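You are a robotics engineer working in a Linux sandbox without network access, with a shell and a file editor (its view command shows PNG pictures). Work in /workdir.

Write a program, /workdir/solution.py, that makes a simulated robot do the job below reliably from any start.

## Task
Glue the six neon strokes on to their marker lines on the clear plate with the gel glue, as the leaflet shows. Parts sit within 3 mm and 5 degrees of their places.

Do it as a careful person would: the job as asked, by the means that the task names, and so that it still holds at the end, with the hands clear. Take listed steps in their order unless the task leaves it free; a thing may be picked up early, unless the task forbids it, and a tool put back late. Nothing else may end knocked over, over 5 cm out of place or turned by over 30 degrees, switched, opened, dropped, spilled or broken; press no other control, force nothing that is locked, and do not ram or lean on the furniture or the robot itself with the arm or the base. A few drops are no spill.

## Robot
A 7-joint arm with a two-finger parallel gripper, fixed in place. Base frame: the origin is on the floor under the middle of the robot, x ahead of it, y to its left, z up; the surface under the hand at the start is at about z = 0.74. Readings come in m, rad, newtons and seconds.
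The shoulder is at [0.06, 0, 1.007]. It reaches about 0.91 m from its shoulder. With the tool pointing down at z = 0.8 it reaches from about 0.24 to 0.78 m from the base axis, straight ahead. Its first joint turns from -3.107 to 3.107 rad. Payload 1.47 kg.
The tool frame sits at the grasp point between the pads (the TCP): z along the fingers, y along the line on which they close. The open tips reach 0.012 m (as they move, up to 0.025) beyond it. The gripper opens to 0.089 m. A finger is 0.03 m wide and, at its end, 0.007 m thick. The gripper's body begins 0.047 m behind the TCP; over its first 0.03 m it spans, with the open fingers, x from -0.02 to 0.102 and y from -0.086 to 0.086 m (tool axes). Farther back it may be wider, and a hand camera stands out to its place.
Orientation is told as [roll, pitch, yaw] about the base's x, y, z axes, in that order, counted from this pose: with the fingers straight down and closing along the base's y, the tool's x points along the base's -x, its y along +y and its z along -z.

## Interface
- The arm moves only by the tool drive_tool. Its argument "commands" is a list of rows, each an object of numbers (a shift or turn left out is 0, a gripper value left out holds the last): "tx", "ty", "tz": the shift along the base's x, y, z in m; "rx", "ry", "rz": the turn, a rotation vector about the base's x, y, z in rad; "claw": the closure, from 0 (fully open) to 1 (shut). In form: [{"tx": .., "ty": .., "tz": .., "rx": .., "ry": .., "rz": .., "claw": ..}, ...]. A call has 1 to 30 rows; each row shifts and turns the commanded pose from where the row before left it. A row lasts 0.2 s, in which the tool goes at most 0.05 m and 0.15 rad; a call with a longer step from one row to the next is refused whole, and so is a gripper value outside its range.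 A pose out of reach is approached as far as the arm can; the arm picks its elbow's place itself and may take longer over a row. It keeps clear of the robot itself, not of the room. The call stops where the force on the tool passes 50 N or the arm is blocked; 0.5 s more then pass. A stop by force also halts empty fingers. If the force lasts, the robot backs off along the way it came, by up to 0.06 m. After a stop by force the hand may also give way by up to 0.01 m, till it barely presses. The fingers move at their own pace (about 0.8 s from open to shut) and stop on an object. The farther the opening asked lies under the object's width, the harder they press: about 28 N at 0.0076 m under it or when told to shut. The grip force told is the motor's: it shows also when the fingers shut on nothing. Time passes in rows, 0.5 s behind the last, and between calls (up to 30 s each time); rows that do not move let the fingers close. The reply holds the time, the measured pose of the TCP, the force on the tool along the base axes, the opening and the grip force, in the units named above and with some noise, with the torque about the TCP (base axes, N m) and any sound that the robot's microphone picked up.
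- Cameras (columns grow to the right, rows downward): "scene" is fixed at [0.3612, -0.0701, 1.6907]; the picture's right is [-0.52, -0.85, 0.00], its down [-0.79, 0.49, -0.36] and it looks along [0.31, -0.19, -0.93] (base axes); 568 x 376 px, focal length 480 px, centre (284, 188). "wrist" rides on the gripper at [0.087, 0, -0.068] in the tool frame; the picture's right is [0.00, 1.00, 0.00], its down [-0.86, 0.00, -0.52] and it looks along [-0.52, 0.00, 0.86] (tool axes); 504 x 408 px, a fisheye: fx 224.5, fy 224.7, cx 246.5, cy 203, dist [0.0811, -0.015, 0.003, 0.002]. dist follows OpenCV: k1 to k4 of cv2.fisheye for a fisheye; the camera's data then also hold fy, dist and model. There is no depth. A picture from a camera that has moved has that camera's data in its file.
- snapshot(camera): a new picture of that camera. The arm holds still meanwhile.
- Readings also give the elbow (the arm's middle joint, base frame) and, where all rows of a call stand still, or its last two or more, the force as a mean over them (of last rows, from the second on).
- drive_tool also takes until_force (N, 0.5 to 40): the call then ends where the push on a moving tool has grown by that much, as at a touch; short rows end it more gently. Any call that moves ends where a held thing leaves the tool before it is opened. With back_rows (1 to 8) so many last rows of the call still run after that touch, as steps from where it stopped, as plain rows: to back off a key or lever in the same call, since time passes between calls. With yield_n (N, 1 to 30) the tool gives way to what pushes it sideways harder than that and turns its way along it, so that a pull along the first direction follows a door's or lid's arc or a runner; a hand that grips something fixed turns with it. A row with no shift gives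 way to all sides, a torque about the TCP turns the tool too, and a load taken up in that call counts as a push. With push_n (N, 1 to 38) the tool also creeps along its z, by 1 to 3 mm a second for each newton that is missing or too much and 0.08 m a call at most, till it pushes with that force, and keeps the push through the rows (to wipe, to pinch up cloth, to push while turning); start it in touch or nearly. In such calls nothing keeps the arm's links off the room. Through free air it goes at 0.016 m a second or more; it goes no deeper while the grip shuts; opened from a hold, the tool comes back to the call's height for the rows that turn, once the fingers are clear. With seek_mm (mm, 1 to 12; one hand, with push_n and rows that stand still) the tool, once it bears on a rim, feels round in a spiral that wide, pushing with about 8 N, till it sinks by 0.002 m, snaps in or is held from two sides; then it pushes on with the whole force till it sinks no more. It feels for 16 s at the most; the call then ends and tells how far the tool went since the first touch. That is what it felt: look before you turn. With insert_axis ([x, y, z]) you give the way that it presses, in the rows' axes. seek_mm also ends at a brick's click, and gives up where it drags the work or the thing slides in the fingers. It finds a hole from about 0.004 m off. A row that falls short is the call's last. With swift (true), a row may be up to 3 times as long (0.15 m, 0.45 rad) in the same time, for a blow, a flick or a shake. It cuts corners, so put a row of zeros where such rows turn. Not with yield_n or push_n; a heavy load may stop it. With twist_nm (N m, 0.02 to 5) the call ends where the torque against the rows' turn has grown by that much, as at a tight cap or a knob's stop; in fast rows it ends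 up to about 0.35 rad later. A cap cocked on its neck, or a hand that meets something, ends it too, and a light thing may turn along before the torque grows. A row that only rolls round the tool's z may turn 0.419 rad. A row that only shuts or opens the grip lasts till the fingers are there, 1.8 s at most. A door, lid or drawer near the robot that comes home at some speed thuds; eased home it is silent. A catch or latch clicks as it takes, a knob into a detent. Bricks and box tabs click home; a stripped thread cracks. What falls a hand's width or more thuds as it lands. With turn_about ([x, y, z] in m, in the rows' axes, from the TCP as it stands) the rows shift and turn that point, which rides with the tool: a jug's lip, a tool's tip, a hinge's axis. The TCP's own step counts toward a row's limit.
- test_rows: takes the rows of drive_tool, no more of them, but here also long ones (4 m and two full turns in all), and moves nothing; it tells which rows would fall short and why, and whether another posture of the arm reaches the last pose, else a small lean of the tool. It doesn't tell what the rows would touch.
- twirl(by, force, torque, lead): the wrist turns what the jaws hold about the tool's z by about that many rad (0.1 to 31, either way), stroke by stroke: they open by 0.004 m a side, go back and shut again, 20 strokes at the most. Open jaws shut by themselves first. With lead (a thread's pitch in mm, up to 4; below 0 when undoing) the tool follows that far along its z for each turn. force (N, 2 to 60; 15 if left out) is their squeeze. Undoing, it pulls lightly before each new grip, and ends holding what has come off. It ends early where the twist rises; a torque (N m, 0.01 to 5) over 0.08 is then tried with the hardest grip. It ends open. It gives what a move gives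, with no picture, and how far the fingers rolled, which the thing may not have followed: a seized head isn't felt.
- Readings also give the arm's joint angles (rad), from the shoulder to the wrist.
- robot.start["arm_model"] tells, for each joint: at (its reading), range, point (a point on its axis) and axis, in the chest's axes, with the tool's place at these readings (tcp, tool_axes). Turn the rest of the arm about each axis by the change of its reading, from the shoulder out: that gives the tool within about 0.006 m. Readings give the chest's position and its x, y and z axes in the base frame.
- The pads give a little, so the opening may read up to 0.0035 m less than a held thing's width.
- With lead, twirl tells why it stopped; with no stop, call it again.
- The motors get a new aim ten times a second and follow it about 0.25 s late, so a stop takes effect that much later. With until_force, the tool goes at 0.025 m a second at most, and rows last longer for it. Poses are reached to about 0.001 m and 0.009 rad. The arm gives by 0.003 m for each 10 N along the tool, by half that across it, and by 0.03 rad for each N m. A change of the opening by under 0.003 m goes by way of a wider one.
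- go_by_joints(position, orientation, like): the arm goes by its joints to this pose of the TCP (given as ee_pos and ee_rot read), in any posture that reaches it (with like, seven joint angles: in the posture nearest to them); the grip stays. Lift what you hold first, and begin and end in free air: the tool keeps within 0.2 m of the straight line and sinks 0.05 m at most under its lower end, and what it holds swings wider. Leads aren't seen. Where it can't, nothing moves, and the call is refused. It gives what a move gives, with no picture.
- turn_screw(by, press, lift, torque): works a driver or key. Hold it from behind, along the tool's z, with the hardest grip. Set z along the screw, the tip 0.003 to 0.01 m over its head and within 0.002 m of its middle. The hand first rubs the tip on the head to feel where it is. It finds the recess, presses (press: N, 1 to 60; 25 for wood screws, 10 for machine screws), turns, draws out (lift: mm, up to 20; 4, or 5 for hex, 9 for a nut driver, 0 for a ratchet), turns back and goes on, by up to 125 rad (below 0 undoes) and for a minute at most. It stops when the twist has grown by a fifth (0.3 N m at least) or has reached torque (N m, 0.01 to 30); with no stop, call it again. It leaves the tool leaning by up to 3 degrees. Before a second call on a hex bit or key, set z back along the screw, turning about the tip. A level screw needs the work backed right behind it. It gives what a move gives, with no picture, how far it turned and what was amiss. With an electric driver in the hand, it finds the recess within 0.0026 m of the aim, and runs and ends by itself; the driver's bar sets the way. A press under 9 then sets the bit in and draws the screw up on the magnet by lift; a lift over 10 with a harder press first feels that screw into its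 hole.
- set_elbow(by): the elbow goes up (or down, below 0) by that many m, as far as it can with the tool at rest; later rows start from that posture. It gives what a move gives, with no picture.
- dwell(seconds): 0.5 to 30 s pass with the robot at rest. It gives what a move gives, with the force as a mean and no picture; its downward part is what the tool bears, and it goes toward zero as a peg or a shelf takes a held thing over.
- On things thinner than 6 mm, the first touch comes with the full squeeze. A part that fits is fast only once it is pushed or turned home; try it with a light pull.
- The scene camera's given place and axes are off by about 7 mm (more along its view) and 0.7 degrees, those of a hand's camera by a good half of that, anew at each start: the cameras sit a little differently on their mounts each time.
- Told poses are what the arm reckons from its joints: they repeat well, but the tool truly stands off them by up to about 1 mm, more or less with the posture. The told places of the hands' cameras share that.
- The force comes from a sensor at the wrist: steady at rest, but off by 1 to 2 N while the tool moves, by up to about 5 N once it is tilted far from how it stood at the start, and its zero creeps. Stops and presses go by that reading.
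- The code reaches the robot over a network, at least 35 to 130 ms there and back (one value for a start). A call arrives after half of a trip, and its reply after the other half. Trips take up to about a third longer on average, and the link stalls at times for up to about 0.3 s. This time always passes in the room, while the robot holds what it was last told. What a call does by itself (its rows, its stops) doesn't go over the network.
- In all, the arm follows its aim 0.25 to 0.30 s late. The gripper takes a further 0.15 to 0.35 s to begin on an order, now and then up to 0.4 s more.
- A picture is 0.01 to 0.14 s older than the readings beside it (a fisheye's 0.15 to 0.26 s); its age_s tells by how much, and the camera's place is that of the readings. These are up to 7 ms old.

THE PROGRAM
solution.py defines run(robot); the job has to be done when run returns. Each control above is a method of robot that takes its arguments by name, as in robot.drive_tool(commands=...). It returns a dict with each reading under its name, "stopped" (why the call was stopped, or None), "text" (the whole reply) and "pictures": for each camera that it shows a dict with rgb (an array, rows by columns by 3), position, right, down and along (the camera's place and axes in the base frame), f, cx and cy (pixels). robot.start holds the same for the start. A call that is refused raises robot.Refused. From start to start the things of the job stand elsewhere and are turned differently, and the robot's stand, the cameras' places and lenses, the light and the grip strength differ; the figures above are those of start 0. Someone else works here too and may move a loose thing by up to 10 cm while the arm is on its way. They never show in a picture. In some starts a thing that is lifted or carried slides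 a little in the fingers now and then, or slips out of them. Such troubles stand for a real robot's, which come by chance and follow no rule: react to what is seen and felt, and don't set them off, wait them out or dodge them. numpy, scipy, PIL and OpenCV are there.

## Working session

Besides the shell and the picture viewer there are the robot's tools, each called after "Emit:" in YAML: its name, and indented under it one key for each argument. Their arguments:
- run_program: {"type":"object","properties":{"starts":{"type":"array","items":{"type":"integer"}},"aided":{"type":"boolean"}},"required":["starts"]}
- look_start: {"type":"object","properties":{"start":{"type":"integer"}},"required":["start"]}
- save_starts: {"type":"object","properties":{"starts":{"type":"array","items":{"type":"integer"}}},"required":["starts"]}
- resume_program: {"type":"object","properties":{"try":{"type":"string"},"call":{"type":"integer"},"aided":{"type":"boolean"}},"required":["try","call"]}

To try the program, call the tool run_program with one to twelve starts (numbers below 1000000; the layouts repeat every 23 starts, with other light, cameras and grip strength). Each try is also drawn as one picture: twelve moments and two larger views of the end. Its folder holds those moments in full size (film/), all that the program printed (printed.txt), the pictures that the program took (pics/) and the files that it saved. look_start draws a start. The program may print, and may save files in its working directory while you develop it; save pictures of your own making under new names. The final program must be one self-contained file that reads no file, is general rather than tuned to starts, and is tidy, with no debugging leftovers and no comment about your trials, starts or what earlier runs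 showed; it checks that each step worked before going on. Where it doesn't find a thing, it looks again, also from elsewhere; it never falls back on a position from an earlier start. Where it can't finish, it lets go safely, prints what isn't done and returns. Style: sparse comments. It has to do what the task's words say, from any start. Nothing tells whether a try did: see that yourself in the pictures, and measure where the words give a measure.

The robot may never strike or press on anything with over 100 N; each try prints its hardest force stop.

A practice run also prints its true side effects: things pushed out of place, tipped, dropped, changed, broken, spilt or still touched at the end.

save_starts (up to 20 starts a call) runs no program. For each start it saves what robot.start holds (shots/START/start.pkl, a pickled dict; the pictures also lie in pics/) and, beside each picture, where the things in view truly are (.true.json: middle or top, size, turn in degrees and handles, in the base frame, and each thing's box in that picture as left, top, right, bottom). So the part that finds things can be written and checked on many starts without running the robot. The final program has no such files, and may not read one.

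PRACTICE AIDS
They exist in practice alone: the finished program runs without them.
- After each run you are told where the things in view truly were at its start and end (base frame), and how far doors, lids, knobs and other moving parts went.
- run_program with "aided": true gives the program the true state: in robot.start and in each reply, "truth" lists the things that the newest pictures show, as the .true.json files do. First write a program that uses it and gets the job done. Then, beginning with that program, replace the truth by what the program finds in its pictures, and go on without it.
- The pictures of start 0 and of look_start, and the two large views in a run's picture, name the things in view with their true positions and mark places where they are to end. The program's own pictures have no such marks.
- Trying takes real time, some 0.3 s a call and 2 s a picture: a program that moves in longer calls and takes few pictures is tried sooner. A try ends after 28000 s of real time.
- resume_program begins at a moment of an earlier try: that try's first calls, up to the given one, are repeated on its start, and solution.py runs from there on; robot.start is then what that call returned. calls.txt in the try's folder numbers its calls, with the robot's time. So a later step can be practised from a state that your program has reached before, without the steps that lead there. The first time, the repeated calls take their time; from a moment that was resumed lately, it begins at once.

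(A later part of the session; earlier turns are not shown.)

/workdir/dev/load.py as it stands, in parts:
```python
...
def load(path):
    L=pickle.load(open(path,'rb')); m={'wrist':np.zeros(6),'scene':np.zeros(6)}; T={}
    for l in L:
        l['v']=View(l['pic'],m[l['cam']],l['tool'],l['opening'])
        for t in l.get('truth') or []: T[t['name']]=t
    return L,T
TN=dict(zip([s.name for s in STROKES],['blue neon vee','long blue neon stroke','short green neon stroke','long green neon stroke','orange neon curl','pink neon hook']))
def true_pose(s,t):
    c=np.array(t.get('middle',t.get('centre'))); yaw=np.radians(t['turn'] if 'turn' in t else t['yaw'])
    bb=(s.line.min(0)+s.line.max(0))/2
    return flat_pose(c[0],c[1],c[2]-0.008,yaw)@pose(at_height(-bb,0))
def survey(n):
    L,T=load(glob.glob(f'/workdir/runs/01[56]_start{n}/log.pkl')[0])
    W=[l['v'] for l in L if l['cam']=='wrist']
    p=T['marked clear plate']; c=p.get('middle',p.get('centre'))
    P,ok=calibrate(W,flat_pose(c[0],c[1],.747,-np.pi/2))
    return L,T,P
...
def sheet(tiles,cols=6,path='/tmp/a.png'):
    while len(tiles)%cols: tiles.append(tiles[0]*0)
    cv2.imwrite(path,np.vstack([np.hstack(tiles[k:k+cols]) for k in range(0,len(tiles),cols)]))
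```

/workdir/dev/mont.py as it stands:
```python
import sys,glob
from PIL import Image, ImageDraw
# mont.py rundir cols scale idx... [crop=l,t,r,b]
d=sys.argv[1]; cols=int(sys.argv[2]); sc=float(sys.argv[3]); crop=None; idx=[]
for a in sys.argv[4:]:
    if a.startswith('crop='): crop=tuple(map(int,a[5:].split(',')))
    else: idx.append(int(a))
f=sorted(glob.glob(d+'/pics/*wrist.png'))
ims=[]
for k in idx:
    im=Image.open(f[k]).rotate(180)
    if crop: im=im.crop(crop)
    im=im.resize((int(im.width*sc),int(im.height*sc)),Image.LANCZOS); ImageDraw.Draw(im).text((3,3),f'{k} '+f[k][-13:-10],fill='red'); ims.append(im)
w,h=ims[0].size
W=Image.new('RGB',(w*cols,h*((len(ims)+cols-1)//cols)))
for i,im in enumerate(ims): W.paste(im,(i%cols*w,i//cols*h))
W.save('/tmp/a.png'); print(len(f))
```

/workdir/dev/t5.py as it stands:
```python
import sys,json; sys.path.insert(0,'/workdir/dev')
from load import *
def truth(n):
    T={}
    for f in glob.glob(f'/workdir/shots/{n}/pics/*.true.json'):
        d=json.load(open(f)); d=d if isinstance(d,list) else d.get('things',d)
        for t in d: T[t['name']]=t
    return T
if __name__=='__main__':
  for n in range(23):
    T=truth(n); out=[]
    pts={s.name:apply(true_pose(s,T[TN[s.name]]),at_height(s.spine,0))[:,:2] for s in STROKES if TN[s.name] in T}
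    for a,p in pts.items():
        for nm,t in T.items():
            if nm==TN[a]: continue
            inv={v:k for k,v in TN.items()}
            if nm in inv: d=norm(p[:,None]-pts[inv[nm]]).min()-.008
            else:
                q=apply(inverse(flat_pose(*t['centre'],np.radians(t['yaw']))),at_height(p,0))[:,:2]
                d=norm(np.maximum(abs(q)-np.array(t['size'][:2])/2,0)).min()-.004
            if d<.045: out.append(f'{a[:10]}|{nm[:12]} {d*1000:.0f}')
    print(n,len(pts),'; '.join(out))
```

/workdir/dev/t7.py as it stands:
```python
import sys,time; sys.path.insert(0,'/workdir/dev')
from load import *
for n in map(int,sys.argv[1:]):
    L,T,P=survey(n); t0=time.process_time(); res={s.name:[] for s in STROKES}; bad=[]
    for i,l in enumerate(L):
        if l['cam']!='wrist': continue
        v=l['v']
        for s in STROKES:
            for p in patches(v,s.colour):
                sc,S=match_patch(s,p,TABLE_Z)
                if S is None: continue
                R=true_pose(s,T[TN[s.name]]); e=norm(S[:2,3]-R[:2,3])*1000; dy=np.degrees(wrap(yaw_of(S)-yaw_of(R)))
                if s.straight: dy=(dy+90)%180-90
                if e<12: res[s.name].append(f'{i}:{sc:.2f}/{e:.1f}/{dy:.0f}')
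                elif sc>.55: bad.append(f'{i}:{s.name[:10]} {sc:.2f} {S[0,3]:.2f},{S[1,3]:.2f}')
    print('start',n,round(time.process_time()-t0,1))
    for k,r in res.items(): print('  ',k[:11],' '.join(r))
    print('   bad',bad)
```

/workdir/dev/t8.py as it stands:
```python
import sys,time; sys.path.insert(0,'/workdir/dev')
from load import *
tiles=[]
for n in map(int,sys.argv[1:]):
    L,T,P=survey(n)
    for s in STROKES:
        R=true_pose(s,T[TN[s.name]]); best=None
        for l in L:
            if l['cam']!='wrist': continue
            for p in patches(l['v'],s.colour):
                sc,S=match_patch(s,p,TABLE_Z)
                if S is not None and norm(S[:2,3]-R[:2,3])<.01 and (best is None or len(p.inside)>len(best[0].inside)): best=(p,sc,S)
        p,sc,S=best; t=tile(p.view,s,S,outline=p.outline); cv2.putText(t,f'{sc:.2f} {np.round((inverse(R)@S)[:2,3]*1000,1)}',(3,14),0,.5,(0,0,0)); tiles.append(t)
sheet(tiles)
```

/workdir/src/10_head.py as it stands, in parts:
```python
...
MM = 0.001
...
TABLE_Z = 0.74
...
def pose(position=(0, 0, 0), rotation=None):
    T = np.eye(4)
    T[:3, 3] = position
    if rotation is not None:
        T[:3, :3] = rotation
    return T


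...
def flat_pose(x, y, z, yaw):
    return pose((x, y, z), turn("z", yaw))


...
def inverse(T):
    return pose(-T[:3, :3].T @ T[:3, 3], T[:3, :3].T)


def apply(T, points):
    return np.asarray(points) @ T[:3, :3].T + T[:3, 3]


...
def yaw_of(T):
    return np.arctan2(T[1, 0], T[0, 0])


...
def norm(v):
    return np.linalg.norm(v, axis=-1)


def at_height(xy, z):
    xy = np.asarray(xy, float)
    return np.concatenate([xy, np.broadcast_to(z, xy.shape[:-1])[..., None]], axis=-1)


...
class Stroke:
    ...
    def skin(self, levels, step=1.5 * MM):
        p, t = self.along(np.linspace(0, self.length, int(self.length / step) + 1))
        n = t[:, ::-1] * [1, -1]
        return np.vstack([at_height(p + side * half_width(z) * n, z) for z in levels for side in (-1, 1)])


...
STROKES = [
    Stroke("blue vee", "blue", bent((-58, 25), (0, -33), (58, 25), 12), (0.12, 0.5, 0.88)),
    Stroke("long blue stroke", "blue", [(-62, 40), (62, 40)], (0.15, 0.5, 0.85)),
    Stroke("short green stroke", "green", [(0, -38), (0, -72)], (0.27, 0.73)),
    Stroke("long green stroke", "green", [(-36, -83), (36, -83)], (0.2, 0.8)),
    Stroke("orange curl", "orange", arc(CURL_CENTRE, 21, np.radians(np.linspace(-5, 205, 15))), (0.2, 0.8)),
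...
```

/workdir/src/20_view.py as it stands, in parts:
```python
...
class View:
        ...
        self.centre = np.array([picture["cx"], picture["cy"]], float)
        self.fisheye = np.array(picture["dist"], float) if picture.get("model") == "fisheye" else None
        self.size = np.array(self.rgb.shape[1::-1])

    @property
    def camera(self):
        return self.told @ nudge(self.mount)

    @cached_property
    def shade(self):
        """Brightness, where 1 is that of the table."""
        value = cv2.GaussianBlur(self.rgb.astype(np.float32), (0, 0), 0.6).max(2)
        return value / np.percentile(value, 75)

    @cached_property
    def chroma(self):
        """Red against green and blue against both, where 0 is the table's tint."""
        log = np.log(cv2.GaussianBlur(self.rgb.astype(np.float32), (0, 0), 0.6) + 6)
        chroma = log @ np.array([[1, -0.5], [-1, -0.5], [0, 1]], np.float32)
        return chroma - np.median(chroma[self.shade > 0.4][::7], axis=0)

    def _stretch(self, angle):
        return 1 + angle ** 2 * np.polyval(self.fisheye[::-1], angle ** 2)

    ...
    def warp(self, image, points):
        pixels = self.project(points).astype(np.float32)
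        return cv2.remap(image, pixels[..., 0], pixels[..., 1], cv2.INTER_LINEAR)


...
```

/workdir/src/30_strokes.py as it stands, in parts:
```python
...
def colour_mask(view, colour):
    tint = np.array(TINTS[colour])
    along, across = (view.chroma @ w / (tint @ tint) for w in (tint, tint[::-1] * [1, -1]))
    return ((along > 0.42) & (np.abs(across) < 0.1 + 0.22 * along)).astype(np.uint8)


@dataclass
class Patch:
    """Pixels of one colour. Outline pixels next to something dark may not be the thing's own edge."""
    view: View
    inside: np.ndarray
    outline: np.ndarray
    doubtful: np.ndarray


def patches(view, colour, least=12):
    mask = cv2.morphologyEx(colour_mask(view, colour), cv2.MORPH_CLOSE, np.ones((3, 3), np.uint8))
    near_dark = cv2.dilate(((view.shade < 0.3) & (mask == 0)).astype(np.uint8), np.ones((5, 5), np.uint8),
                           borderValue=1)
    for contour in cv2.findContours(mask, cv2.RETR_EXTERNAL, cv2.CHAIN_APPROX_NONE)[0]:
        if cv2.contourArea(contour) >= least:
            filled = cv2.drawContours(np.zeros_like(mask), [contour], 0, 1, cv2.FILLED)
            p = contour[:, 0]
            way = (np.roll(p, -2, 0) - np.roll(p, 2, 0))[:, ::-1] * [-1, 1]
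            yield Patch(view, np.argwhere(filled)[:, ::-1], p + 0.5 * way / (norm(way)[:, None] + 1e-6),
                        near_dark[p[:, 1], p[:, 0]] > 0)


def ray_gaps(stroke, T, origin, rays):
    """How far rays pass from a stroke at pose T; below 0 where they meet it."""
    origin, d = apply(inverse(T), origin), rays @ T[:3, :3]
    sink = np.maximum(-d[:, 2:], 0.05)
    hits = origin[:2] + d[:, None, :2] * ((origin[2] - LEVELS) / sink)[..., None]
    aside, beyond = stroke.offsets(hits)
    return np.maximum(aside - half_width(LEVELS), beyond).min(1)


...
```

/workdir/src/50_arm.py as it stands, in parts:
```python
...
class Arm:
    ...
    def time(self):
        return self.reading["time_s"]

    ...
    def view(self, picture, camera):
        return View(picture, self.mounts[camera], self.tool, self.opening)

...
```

View /tmp/a.png

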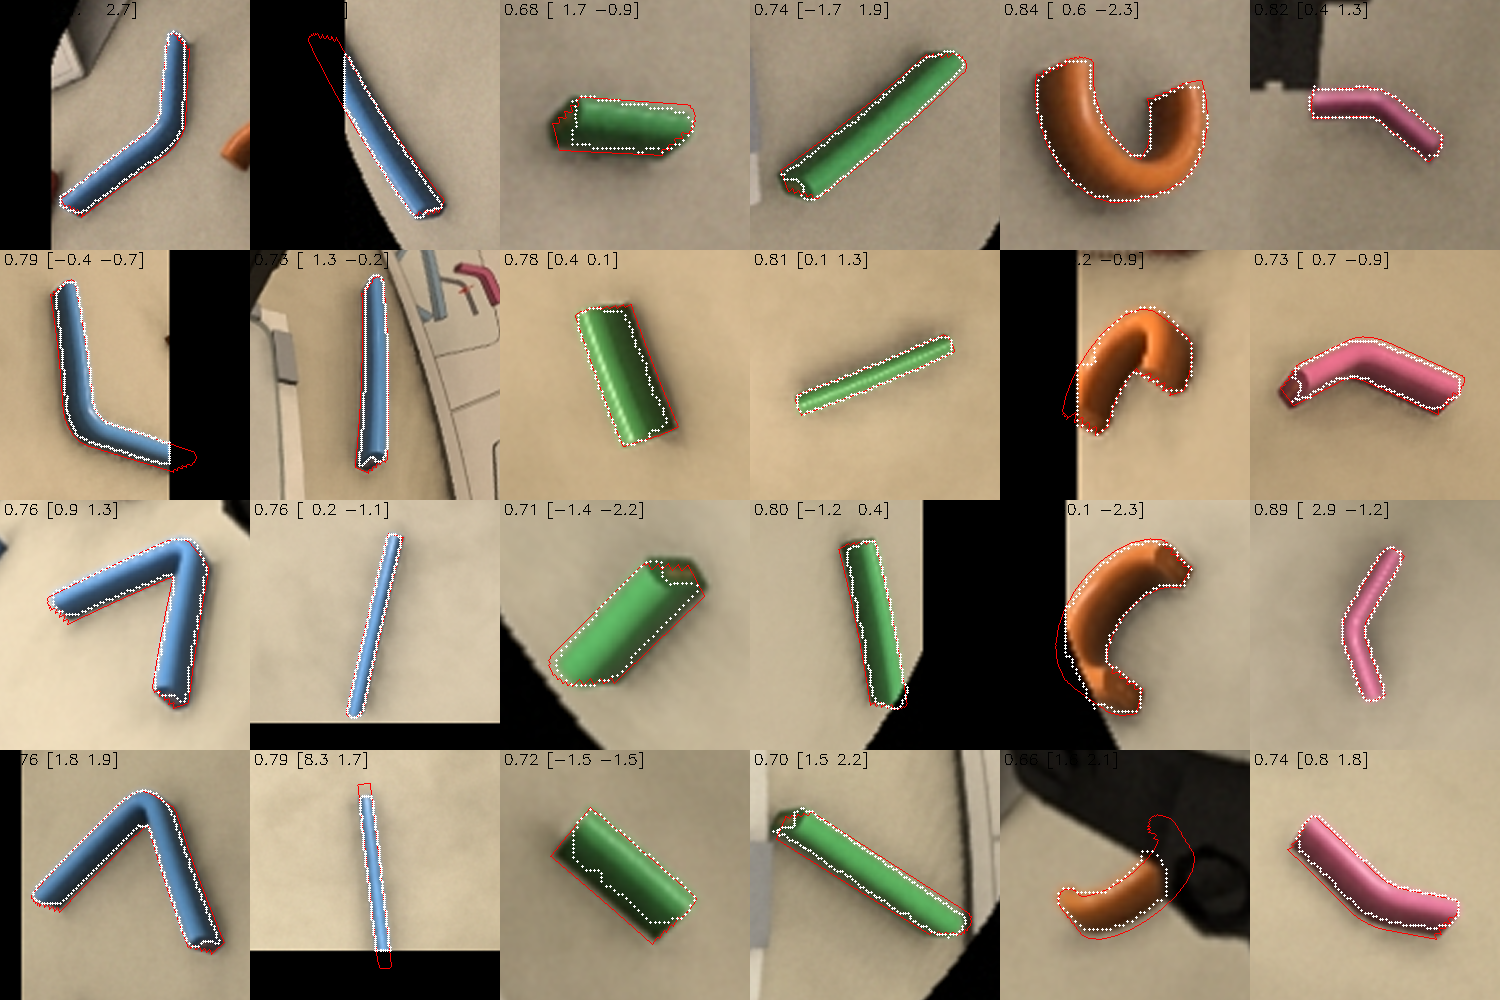

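```bash
cd /workdir; python3 - <<'E'
p='/workdir/src/30_strokes.py'; s=open(p).read()
a=s.index('@dataclass\nclass Patch'); b=s.index('def ray_gaps')
s=s[:a]+'''class Patch:
    """A spot of one colour. Its outline is doubtful where something dark may hide a part of it."""

    def __init__(self, view, contour):
        way = (np.roll(contour, -2, 0) - np.roll(contour, 2, 0))[:, ::-1] * [-1, 1]
        way = way / (norm(way)[:, None] + 1e-6)
        steps = np.arange(-1.5, 4.1, 0.5)
        pixels = (contour[:, None] + way[:, None] * steps[:, None]).astype(np.float32)
        profile = cv2.remap(view.rgb.astype(np.float32), pixels[..., 0], pixels[..., 1], cv2.INTER_LINEAR)
        apart = norm(profile - profile[:, -1:])
        apart = apart / (apart[:, :7].max(1, keepdims=True) + 1e-6)
        self.doubtful = profile[:, 6:].max(2)[:, -3:].min(1) < 0.3 * view.table_light
        self.doubtful |= np.any((contour < 3) | (contour > view.size - 4), axis=1)
        reach = np.clip(steps[0] + 0.5 * np.clip(2 * apart - 0.5, 0, 1)[:, 1:].sum(1) + 0.25, -0.5, 2.5)
        self.view = view
        self.outline = contour + way * np.where(self.doubtful, 0, reach)[:, None]
        filled = cv2.fillPoly(np.zeros(view.size[::-1], np.uint8), [np.int32(self.outline * 16)], 1, shift=4)
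        self.inside = cv2.findNonZero(filled)[:, 0]


def patches(view, colour, least=10):
    mask = cv2.morphologyEx(colour_mask(view, colour), cv2.MORPH_CLOSE, np.ones((3, 3), np.uint8))
    contours = cv2.findContours(mask, cv2.RETR_EXTERNAL, cv2.CHAIN_APPROX_NONE)[0]
    return [Patch(view, c[:, 0]) for c in contours if cv2.contourArea(c) >= least]


'''+s[b:]
s=s.replace("profile[:, 6:].max(2)[:, -3:].min(1)","profile[:, -3:].max(2).min(1)")
open(p,'w').write(s)
p='/workdir/src/20_view.py'; s=open(p).read()
s=s.replace('''    @cached_property
    def shade(self):
        """Brightness, where 1 is that of the table."""
        value = cv2.GaussianBlur(self.rgb.astype(np.float32), (0, 0), 0.6).max(2)
        return value / np.percentile(value, 75)
''','''    @cached_property
    def table_light(self):
        return np.percentile(self.rgb[::4, ::4].max(2), 75)

    @cached_property
    def shade(self):
        return cv2.GaussianBlur(self.rgb.astype(np.float32), (0, 0), 0.6).max(2) / self.table_light
''')
open(p,'w').write(s)
p='/workdir/dev/load.py'; s=open(p).read()
s=s.replace("bb=(s.line.min(0)+s.line.max(0))/2","k=s.skin([0.0])[:,:2]; bb=(k.min(0)+k.max(0))/2")
open(p,'w').write(s)
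E
python3 dev/t8.py 0 1 9 17; python3 dev/t7.py 0 1 9
```

```text
start 0 1.2
   blue vee 0:0.93/1.8/0 1:0.95/2.1/0 2:0.86/0.7/-0 5:0.91/0.6/0 7:0.93/0.6/1
   long blue s 2:0.89/1.3/-1 3:0.92/0.5/-1 5:0.97/0.7/-0
   short green 0:0.79/1.7/-1 1:0.79/1.2/-1 2:0.64/1.4/2 3:0.85/1.0/-0 5:0.91/0.7/-0 7:0.86/0.8/1
   long green  0:0.89/2.2/0 1:0.89/2.2/-0 3:0.90/2.2/0 4:0.89/2.4/0 5:0.82/1.1/0 7:0.94/1.3/-0 8:0.90/1.4/-0
   orange curl 0:0.94/1.2/1 1:0.94/1.1/-1 2:0.94/0.8/-2 3:0.95/1.3/-2 5:0.93/0.9/-0 7:0.93/0.2/-0
   pink hook 4:0.90/5.1/0 5:0.86/0.6/-0 7:0.93/1.6/0 8:0.94/1.7/1
   bad ['0:blue vee 0.75 1.01,-0.29', '1:long blue  0.73 0.54,-0.03', '2:long blue  0.68 -0.18,0.34', '4:orange cur 0.55 0.24,-0.19', '5:orange cur 0.73 1.08,0.61', '7:short gree 0.70 0.82,-0.72', '7:long green 0.57 1.11,-0.10', '8:orange cur 0.77 1.14,-0.43']
start 1 1.7
   blue vee 0:0.94/0.9/-0 1:0.94/0.9/-0 2:0.93/0.2/-1 3:0.95/0.9/-0 5:0.94/0.3/-0 7:0.97/0.6/-0
   long blue s 0:0.92/0.5/-1 1:0.93/0.7/-1 2:0.89/0.8/0 5:0.94/0.7/0 7:0.91/1.1/0 8:0.93/1.1/0
   short green 1:0.94/0.9/-0 4:0.74/1.2/-0 5:0.87/0.8/-1
   long green  5:0.67/10.0/-0 7:0.78/1.7/-1 8:0.95/1.0/-0
   orange curl 0:0.57/9.5/162 1:0.93/1.4/-1 2:0.83/7.1/-1 5:0.94/0.8/-0 7:0.95/0.2/-0
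   pink hook 0:0.89/2.2/-1 1:0.92/1.8/-1 3:0.89/1.1/-0 4:0.66/1.7/-1 5:0.88/1.8/-2 7:0.92/1.8/-0 8:0.92/1.4/-0
   bad ['1:blue vee 0.55 1.14,0.62', '1:long blue  0.70 1.16,0.61', '1:long blue  0.71 1.20,-0.62', '1:long blue  0.74 0.94,0.55', '1:long green 0.63 0.97,-0.50', '2:short gree 0.77 0.55,-0.25', '2:long green 0.56 0.55,-0.25', '3:orange cur 0.63 0.33,-0.25', '5:short gree 0.55 1.20,-0.29', '5:short gree 0.87 0.54,-0.26', '5:orange cur 0.60 1.22,-0.51', '5:orange cur 0.70 1.06,0.59', '7:long blue  0.57 1.25,0.03', '7:long green 0.62 1.22,0.06', '7:orange cur 0.65 1.21,-0.38', '8:blue vee 0.61 0.19,-0.40', '8:orange cur 0.71 1.26,-0.25']
start 9 1.1
   blue vee 0:0.89/0.7/0 1:0.95/0.8/0 5:0.94/1.4/0 7:0.92/0.9/0
   long blue s 3:0.92/2.8/0 5:0.96/1.7/-0 7:0.89/8.2/-0
   short green 0:0.76/8.6/1 1:0.70/2.1/0 3:0.86/2.1/-1 4:0.60/1.9/0 5:0.83/0.8/-0 7:0.79/1.9/1 8:0.83/1.7/-1
   long green  1:0.94/0.9/-0 3:0.91/0.6/-0 4:0.82/0.6/2 7:0.92/1.1/-1 8:0.96/1.3/0
   orange curl 0:0.94/2.1/0 1:0.95/2.4/0 2:0.88/2.1/1 3:0.93/2.7/-0 7:0.72/8.2/-44
   pink hook 7:0.88/0.8/-1 8:0.95/1.2/0
   bad ['0:blue vee 0.65 0.53,0.54', '0:blue vee 0.60 0.43,0.39', '0:long blue  0.62 0.42,0.37', '0:short gree 0.92 0.61,-0.17', '3:blue vee 0.64 0.53,0.30', '3:long blue  0.70 0.56,0.30', '3:pink hook 0.67 0.07,0.50', '3:pink hook 0.64 0.07,0.56', '3:pink hook 0.71 0.45,-0.16', '5:short gree 0.58 1.05,-0.06', '5:orange cur 0.62 1.07,-0.29', '7:blue vee 0.56 0.39,0.35', '7:long green 0.60 1.07,0.27', '8:orange cur 0.78 1.06,-0.02']Traceback (most recent call last):
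  File "/workdir/dev/t8.py", line 13, in <module>
    p,sc,S=best; t=tile(p.view,s,S,outline=p.outline); cv2.putText(t,f'{sc:.2f} {np.round((inverse(R)@S)[:2,3]*1000,1)}',(3,14),0,.5,(0,0,0)); tiles.append(t)
    ^^^^^^
TypeError: cannot unpack non-iterable NoneType object
```

View /tmp/a.png

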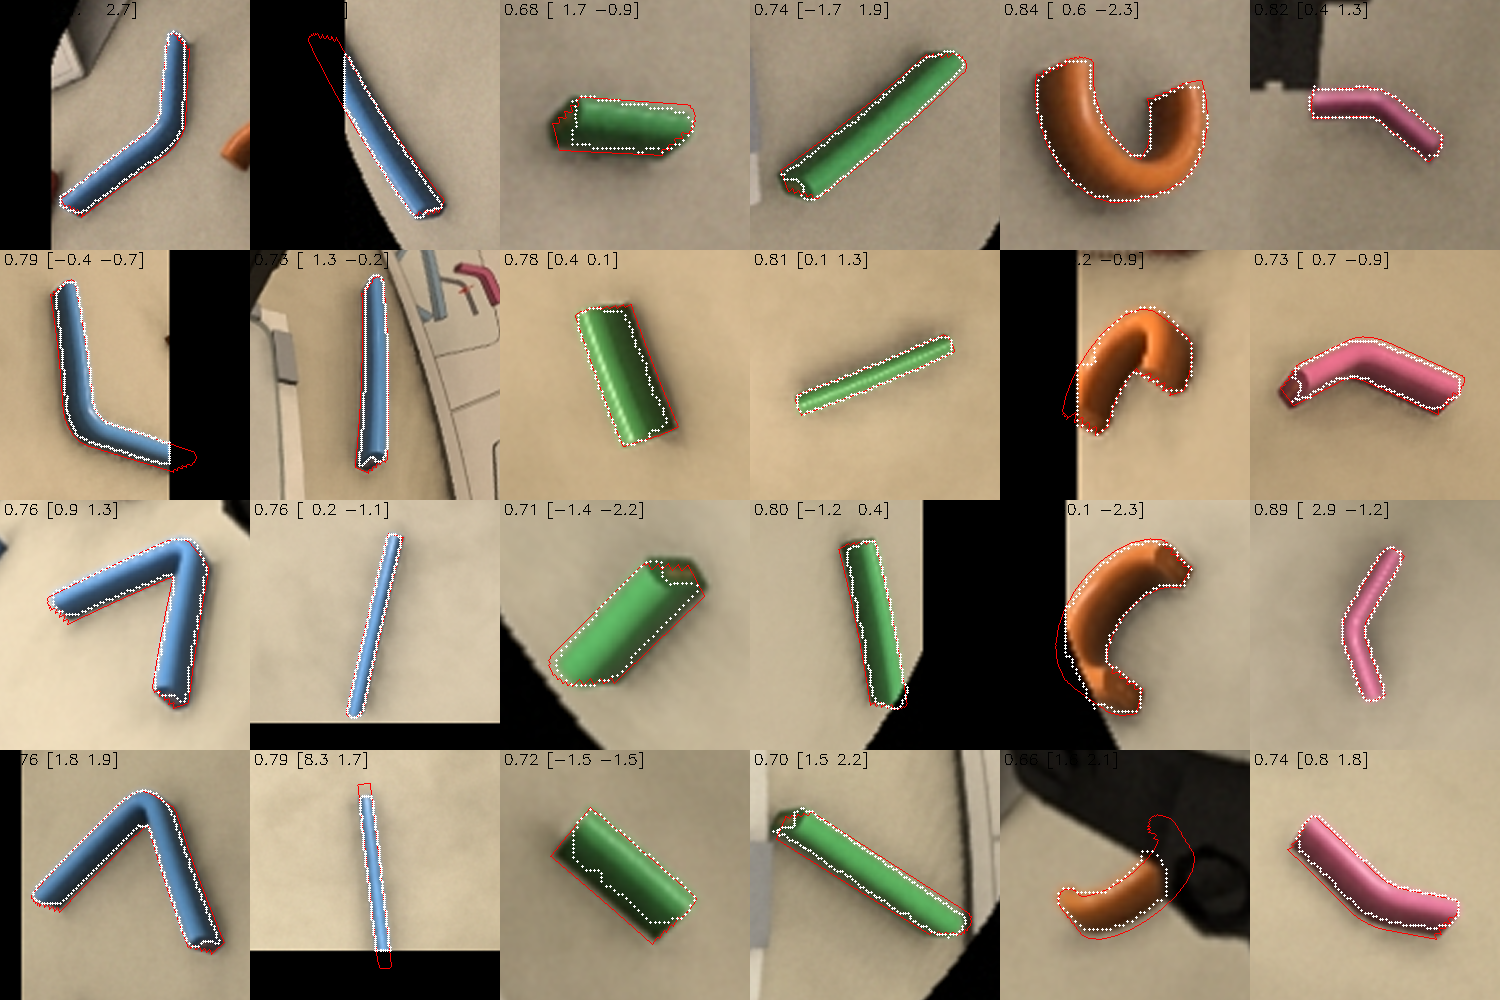

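```bash
cd /workdir; cat > dev/t9.py <<'E'
import sys,time; sys.path.insert(0,'/workdir/dev')
from load import *
def volume(views,lean,depths,ys,hs):
    Y,H=np.meshgrid(ys,hs)
    imgs=[]
    for v in views:
        log=np.log(v.shade+.1); imgs.append(np.tanh(6*(cv2.GaussianBlur(log,(0,0),1.0)-cv2.GaussianBlur(log,(0,0),3.5))))
    C=[]
    for x in depths:
        pts=np.stack([x+H*np.tan(lean),Y,TABLE_Z+H],-1)
        f=np.array([v.warp(im,pts) for v,im in zip(views,imgs)])
        C.append((f.sum(0)**2-(f**2).sum(0)).mean(0))
    return np.array(C)
rows=[]
for n in map(int,sys.argv[1:]):
    L,T,P=survey(n); W=[l['v'] for l in L if l['cam']=='wrist']; W=[W[k] for k in (0,1,5,6,7)]
    t=T['cocktail sign leaflet']
    depths=P[0,3]+np.arange(.1,.36,.003); ys=P[1,3]+np.arange(-.45,.85,.004); hs=np.arange(0.005,.16,.004)
    row=[]
    for lean in (22,25,28,31):
        t0=time.process_time(); C=volume(W,np.radians(lean),depths,ys,hs); C=cv2.blur(C,(9,1)); 
        sel=abs(ys-t['centre'][1])<.15; m=C[:,sel].max(0).mean(); k=np.argmin(abs(ys-t['centre'][1])); d=depths[C[:,k-8:k+8].sum(1).argmax()]
        print(n,lean,round(m,3),round(d-t['centre'][0],3),round(time.process_time()-t0,1),end=' | ')
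        im=cv2.cvtColor(np.uint8(np.clip(60+C*700,0,255)),cv2.COLOR_GRAY2BGR)
        for nm in T:
            if 'leaf' in nm:
                for sd in (-1,1):
                    q=apply(flat_pose(*T[nm]['centre'],np.radians(T[nm]['yaw'])),[sd*.21,-.097,0]); cv2.circle(im,(int((q[1]-ys[0])/.004),int((q[0]-depths[0])/.003)),2,(0,0,255),-1)
        row.append(im)
    print(); rows.append(np.hstack(row))
cv2.imwrite('/tmp/a.png',np.vstack(rows))
E
python3 dev/t9.py 0 1 4 5 6 9 14 21 22
```

```text
0 22 0.585 -0.091 0.5 | 0 25 0.64 -0.094 0.4 | 0 28 0.717 -0.1 0.4 | 0 31 0.75 -0.103 0.4 | 
1 22 0.706 -0.091 0.5 | 1 25 0.761 -0.091 0.4 | 1 28 0.796 -0.097 0.3 | 1 31 0.849 -0.103 0.4 | 
4 22 0.468 -0.092 0.5 | 4 25 0.506 -0.095 0.4 | 4 28 0.554 -0.098 0.4 | 4 31 0.612 -0.104 0.4 | 
5 22 0.565 -0.093 0.5 | 5 25 0.628 -0.093 0.4 | 5 28 0.693 -0.096 0.4 | 5 31 0.733 -0.102 0.4 | 
6 22 0.414 -0.09 0.5 | 6 25 0.457 -0.093 0.4 | 6 28 0.527 -0.096 0.4 | 6 31 0.552 -0.099 0.4 | 
9 22 0.502 -0.091 0.5 | 9 25 0.561 -0.094 0.4 | 9 28 0.609 -0.097 0.4 | 9 31 0.684 -0.103 0.4 | 
14 22 0.48 -0.092 0.5 | 14 25 0.543 -0.095 0.4 | 14 28 0.604 -0.098 0.4 | 14 31 0.645 -0.104 0.4 | 
21 22 0.476 -0.093 0.5 | 21 25 0.532 -0.096 0.4 | 21 28 0.591 -0.096 0.4 | 21 31 0.668 -0.102 0.4 | 
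22 22 0.41 -0.091 0.5 | 22 25 0.463 -0.094 0.4 | 22 28 0.519 -0.1 0.4 | 22 31 0.555 -0.106 0.4 | 
```

View /tmp/a.png

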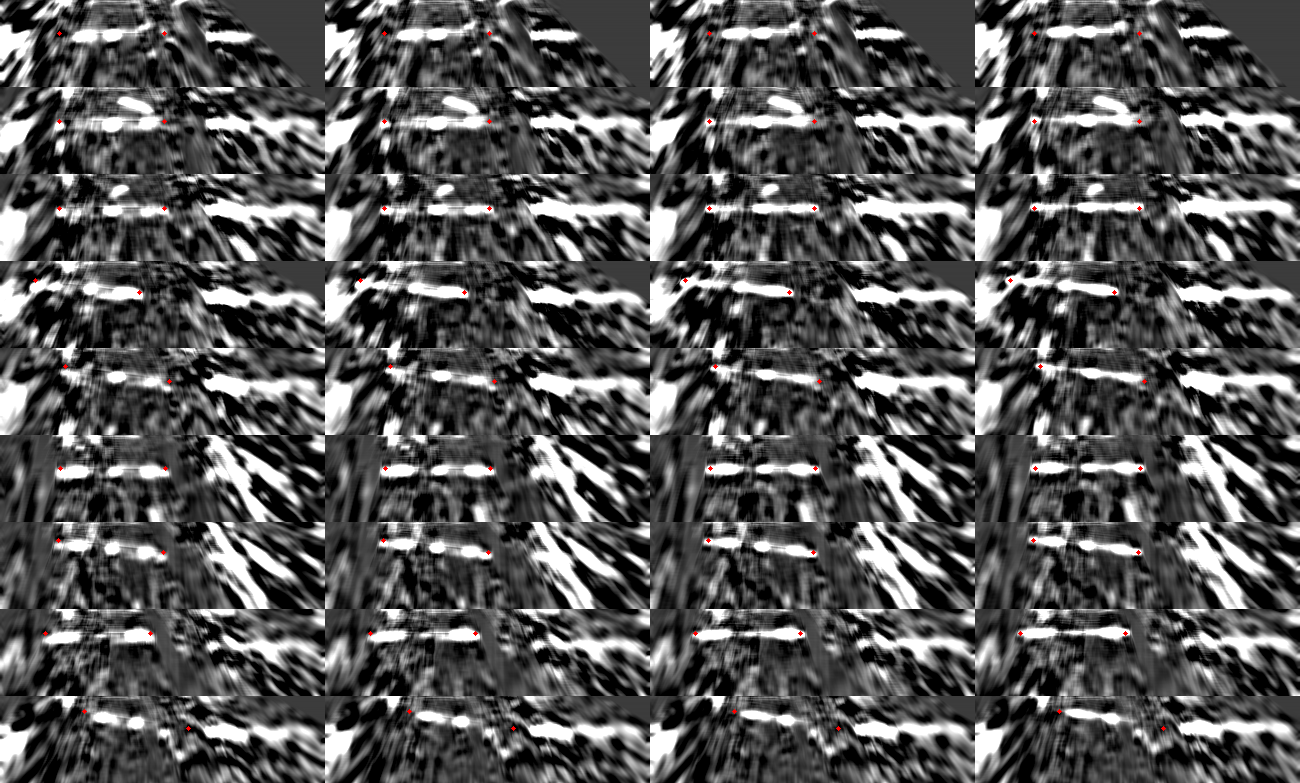

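```bash
cd /workdir; cat > dev/t9.py <<'E'
import sys,time; sys.path.insert(0,'/workdir/dev')
from load import *
def volume(views,lean,depths,ys,hs):
    Y,H=np.meshgrid(ys,hs)
    fixed=np.percentile([v.shade for v in views],80,axis=0)<0.4
    fixed[int(0.84*len(fixed)):]=True
    free=cv2.erode((~fixed).astype(np.float32),np.ones((9,9)),borderValue=0)
    imgs=[np.dstack([np.log(v.shade+.1),free]) for v in views]
    C=[]
    for x in depths:
        pts=np.stack([x+H*np.tan(lean),Y,TABLE_Z+H],-1); f=[]
        for v,im in zip(views,imgs):
            w=v.warp(im,pts); b=cv2.GaussianBlur(w,(0,0),2.0)
            f.append(np.tanh(8*(w[...,0]-b[...,0]))*(b[...,1]>.97))
        f=np.array(f); C.append((f.sum(0)**2-(f**2).sum(0)).mean(0))
    return np.array(C)
rows=[]
for n in map(int,sys.argv[1:]):
    L,T,P=survey(n); W=[l['v'] for l in L if l['cam']=='wrist']
    t=T['cocktail sign leaflet']
    depths=P[0,3]+np.arange(.1,.36,.003); ys=P[1,3]+np.arange(-.45,.85,.004); hs=np.arange(0.005,.2,.004)
    row=[]
    for lean in (31,33,35,37):
        t0=time.process_time(); C=volume(W,np.radians(lean),depths,ys,hs); C=cv2.blur(C,(5,1)); 
        sel=abs(ys-t['centre'][1])<.15; m=C[:,sel].max(0).mean(); k=np.argmin(abs(ys-t['centre'][1])); d=depths[C[:,k-8:k+8].sum(1).argmax()]
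        print(n,lean,round(m,3),round(d-t['centre'][0],3),round(time.process_time()-t0,1),end=' | ')
        im=cv2.cvtColor(np.uint8(np.clip(60+C*400,0,255)),cv2.COLOR_GRAY2BGR)
        for nm in T:
            if 'leaf' in nm:
                for sd in (-1,1):
                    q=apply(flat_pose(*T[nm]['centre'],np.radians(T[nm]['yaw'])),[sd*.21,-.097,0]); cv2.circle(im,(int((q[1]-ys[0])/.004),int((q[0]-depths[0])/.003)),2,(0,0,255),-1)
        row.append(im)
    print(); rows.append(np.hstack(row))
cv2.imwrite('/tmp/a.png',np.vstack(rows))
E
python3 dev/t9.py 0 1 4 5 6 9 14 21 22
```

```text
0 31 1.261 -0.103 1.2 | 0 33 1.217 -0.103 1.0 | 0 35 1.213 -0.109 1.0 | 0 37 1.173 -0.109 1.0 | 
1 31 1.423 -0.103 1.2 | 1 33 1.463 -0.103 1.0 | 1 35 1.426 -0.103 1.0 | 1 37 1.343 -0.106 1.0 | 
4 31 1.235 -0.104 1.2 | 4 33 1.256 -0.104 1.0 | 4 35 1.176 -0.107 1.0 | 4 37 1.098 -0.107 1.0 | 
5 31 1.829 -0.102 1.1 | 5 33 1.748 -0.105 1.0 | 5 35 1.662 -0.108 1.0 | 5 37 1.587 -0.108 1.0 | 
6 31 1.137 -0.102 1.2 | 6 33 1.208 -0.105 0.9 | 6 35 1.149 -0.105 1.0 | 6 37 1.084 -0.108 1.0 | 
9 31 1.627 -0.103 1.1 | 9 33 1.575 -0.103 1.0 | 9 35 1.533 -0.103 1.0 | 9 37 1.444 -0.109 1.0 | 
14 31 1.455 -0.104 1.2 | 14 33 1.518 -0.104 1.0 | 14 35 1.496 -0.104 1.0 | 14 37 1.386 -0.107 1.0 | 
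21 31 1.534 -0.102 1.2 | 21 33 1.477 -0.102 1.0 | 21 35 1.407 -0.105 1.0 | 21 37 1.374 -0.105 1.0 | 
22 31 1.067 -0.103 1.2 | 22 33 1.004 -0.106 1.0 | 22 35 0.966 -0.106 1.0 | 22 37 0.906 -0.109 1.0 | 
```

View /tmp/a.png

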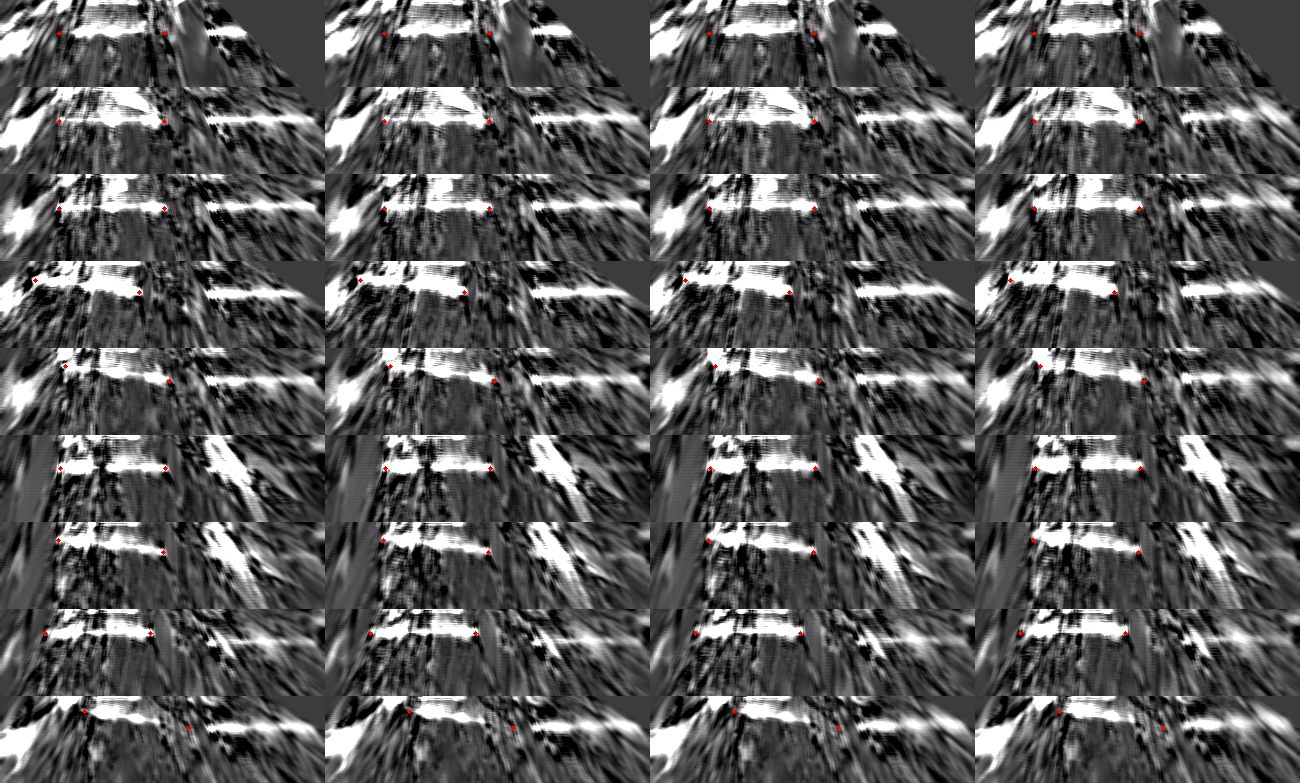

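```bash
cd /workdir; cat > dev/t10.py <<'E'
import sys,json; sys.path.insert(0,'/workdir/dev')
from t5 import *
ims=[]
for n in range(23):
    T=truth(n); L,T2=load(glob.glob(f'/workdir/runs/01[56]_start{n}/log.pkl')[0]); T.update(T2)
    t=T.get('arrow sign leaflet')
    if t:
        pts=np.vstack([apply(true_pose(s,T[TN[s.name]]),at_height(s.spine,0))[:,:2] for s in STROKES])
        q=apply(inverse(flat_pose(*t['centre'],np.radians(t['yaw']))),at_height(pts,0))[:,:2]
        print(n,t['centre'],t['yaw'],round(norm(np.maximum(abs(q)-np.array(t['size'][:2])/2,0)).min(),3))
    if n in (9,14,21,0,22,16): ims.append([l for l in L if l['cam']=='scene'][1]['pic']['rgb'][...,::-1])
sheet([cv2.resize(i,(500,330)) for i in ims],3)
E
python3 dev/t10.py
```

```text
(no output)
```

View /tmp/a.png

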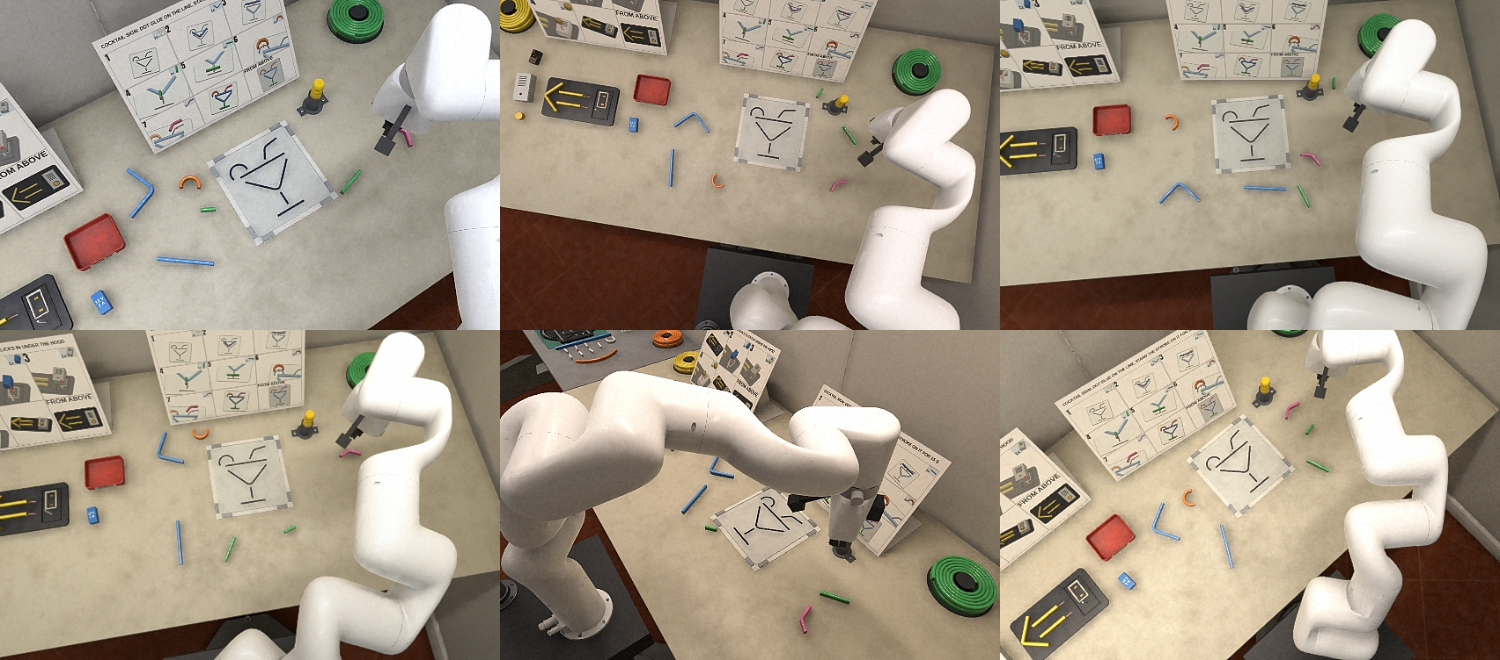

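```bash
cd /workdir; cat > src/35_things.py <<'E'
# ---------------------------------------------------------------- finding the other things

LEAFLET_WIDTH, LEAFLET_HEIGHT, LEAFLET_SLOPE = 0.42, 0.265, 0.625
BOTTLE_RADIUS, BOTTLE_LENGTH, NOZZLE_LENGTH, HOLDER_HEIGHT = 13 * MM, 97 * MM, 28 * MM, 62 * MM


def find_leaflets(views, plate):
    """Poses of the leaflets' lower edges: where print on a leaning plane agrees between the pictures."""
    hidden = np.percentile([v.shade for v in views], 80, axis=0) < 0.4
    hidden[int(0.84 * len(hidden)):] = True
    free = cv2.erode((~hidden).astype(np.float32), np.ones((9, 9)), borderValue=0)
    images = [np.dstack([np.log(v.shade + 0.1), free]) for v in views]
    step = 4 * MM
    xs, ys = plate[0, 3] + np.arange(0.1, 0.4, step), plate[1, 3] + np.arange(-0.8, 0.8, step)
    y, h = np.meshgrid(ys, np.arange(0.03, 0.2, step))

    def likeness(x):
        marks = []
        for view, image in zip(views, images):
            face = view.warp(image, np.stack([x + h * LEAFLET_SLOPE, y, TABLE_Z + h], axis=-1))
            soft = cv2.GaussianBlur(face, (0, 0), 2)
            marks.append(np.tanh(8 * (face[..., 0] - soft[..., 0])) * (soft[..., 1] > 0.97))
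        return (np.sum(marks, 0) ** 2 - np.square(marks).sum(0)).mean(0)

    ridge = np.array([likeness(x) for x in xs], np.float32)
    ridge = np.clip(ridge - cv2.blur(ridge, (1, 11)), -0.3, 0.3)
    half, yaws, scores = int(LEAFLET_WIDTH / 2 / step), np.radians(np.arange(-15, 16)), []
    for yaw in yaws:
        edge = np.zeros((2 * half + 1,) * 2, np.float32)
        ends = half + np.outer([-1, 1], [np.cos(yaw), -np.sin(yaw)]) * half
        cv2.polylines(edge, [np.int32(ends * 16)], False, 1.0, shift=4)
        scores.append(cv2.filter2D(ridge, -1, edge / edge.sum(), borderType=cv2.BORDER_CONSTANT))
    scores, found = np.array(scores), []
    while scores.max() > 0.09:
        k, i, j = np.unravel_index(scores.argmax(), scores.shape)
        found.append(flat_pose(xs[i], ys[j], TABLE_Z, yaws[k]))
        if DEBUG: print(round(float(scores.max()),2),end=' ')
        scores[:, :, max(j - 2 * half, 0):j + 2 * half] = 0
    if DEBUG: print('rest',round(float(scores.max()),2),end=' ')
    return found
E
cat > dev/t11.py <<'E'
import sys,time; sys.path.insert(0,'/workdir/dev')
from load import *
import load; load.DEBUG=True
for n in range(23):
    L,T,P=survey(n); W=[l['v'] for l in L if l['cam']=='wrist']
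    t=T['cocktail sign leaflet']; R=flat_pose(*t['centre'][:2],.74,np.radians(t['yaw']+90))@pose((-.1,0,0))
    t0=time.process_time(); print(n,end=': '); F=find_leaflets(W,P)
    print([(np.round((inverse(R)@f)[:2,3]*1000).tolist(),round(np.degrees(yaw_of(inverse(R)@f)))) for f in F],round(time.process_time()-t0,1))
E
python3 dev/t11.py
```

```text
0: 0.16 0.1 rest 0.07 [([-8.0, 36.0], 2), ([-0.0, 492.0], -3)] 1.2
1: 0.23 0.19 rest 0.04 [([-7.0, 585.0], 0), ([-3.0, -31.0], 0)] 1.2
2: 0.17 0.16 rest 0.04 [([-2.0, -12.0], 0), ([24.0, 520.0], -2)] 1.2
3: 0.19 0.12 rest 0.04 [([-2.0, -49.0], -1), ([43.0, 430.0], -3)] 1.2
4: 0.22 0.21 rest 0.03 [([-8.0, 589.0], 1), ([-4.0, -11.0], 0)] 1.2
5: 0.25 0.24 rest 0.04 [([-4.0, -20.0], 0), ([-34.0, 644.0], 5)] 1.2
6: 0.21 0.2 rest 0.03 [([-4.0, -28.0], 1), ([-42.0, 564.0], 6)] 1.2
7: 0.18 0.15 rest 0.06 [([-1.0, 1.0], 0), ([38.0, 424.0], -3)] 1.2
8: 0.19 0.19 rest 0.05 [([26.0, 667.0], -2), ([-5.0, 7.0], -1)] 1.2
9: 0.21 0.1 rest 0.02 [([-3.0, 11.0], 0), ([9.0, 607.0], -5)] 1.2
10: 0.19 0.18 rest 0.07 [([-3.0, -16.0], -1), ([73.0, 585.0], -3)] 1.2
11: 0.19 0.18 rest 0.04 [([-6.0, 3.0], -1), ([50.0, 683.0], -1)] 1.2
12: 0.22 0.2 rest 0.04 [([35.0, 662.0], -2), ([-3.0, 11.0], -1)] 1.2
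13: 0.18 0.18 rest 0.08 [([-1.0, -11.0], -1), ([-5.0, 509.0], 0)] 1.2
14: 0.2 0.1 rest 0.02 [([-3.0, 6.0], 0), ([-23.0, 506.0], 2)] 1.2
15: 0.16 0.14 rest 0.05 [([-2.0, -15.0], -1), ([-3.0, 413.0], -4)] 1.2
16: 0.21 0.2 rest 0.02 [([-3.0, 584.0], 0), ([-3.0, -12.0], 0)] 1.2
17: 0.21 0.18 rest 0.05 [([-3.0, 590.0], 0), ([-3.0, -10.0], 0)] 1.2
18: 0.21 0.17 rest 0.07 [([5.0, 547.0], 0), ([-5.0, -13.0], 0)] 1.1
19: 0.22 0.19 rest 0.06 [([-4.0, 622.0], 0), ([-4.0, -10.0], 0)] 1.1
20: 0.16 0.12 rest 0.05 [([-3.0, -58.0], -1), ([-3.0, 390.0], 2)] 1.1
21: 0.22 0.13 rest 0.02 [([-3.0, 10.0], 1), ([25.0, 646.0], 1)] 1.1
22: 0.2 0.16 rest 0.05 [([-41.0, 486.0], 7), ([-3.0, -25.0], -1)] 1.1
```

```bash
cd /workdir; python3 dev/mont.py runs/007_start0 6 0.5 $(seq 15 32); cp /tmp/a.png /tmp/b.png; for r in 004 005 006 009 010 011 012; do echo $r $(ls runs/${r}_start0/pics | grep -c wrist.png); done; python3 dev/mont.py runs/008_start0 1 3 1 crop=150,40,370,290
```

```text
33
004 12
005 10
006 10
009 0
010 7
011 0
012 0
20ls: cannot access 'runs/009_start0/pics': No such file or directory
ls: cannot access 'runs/011_start0/pics': No such file or directory
ls: cannot access 'runs/012_start0/pics': No such file or directory
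```

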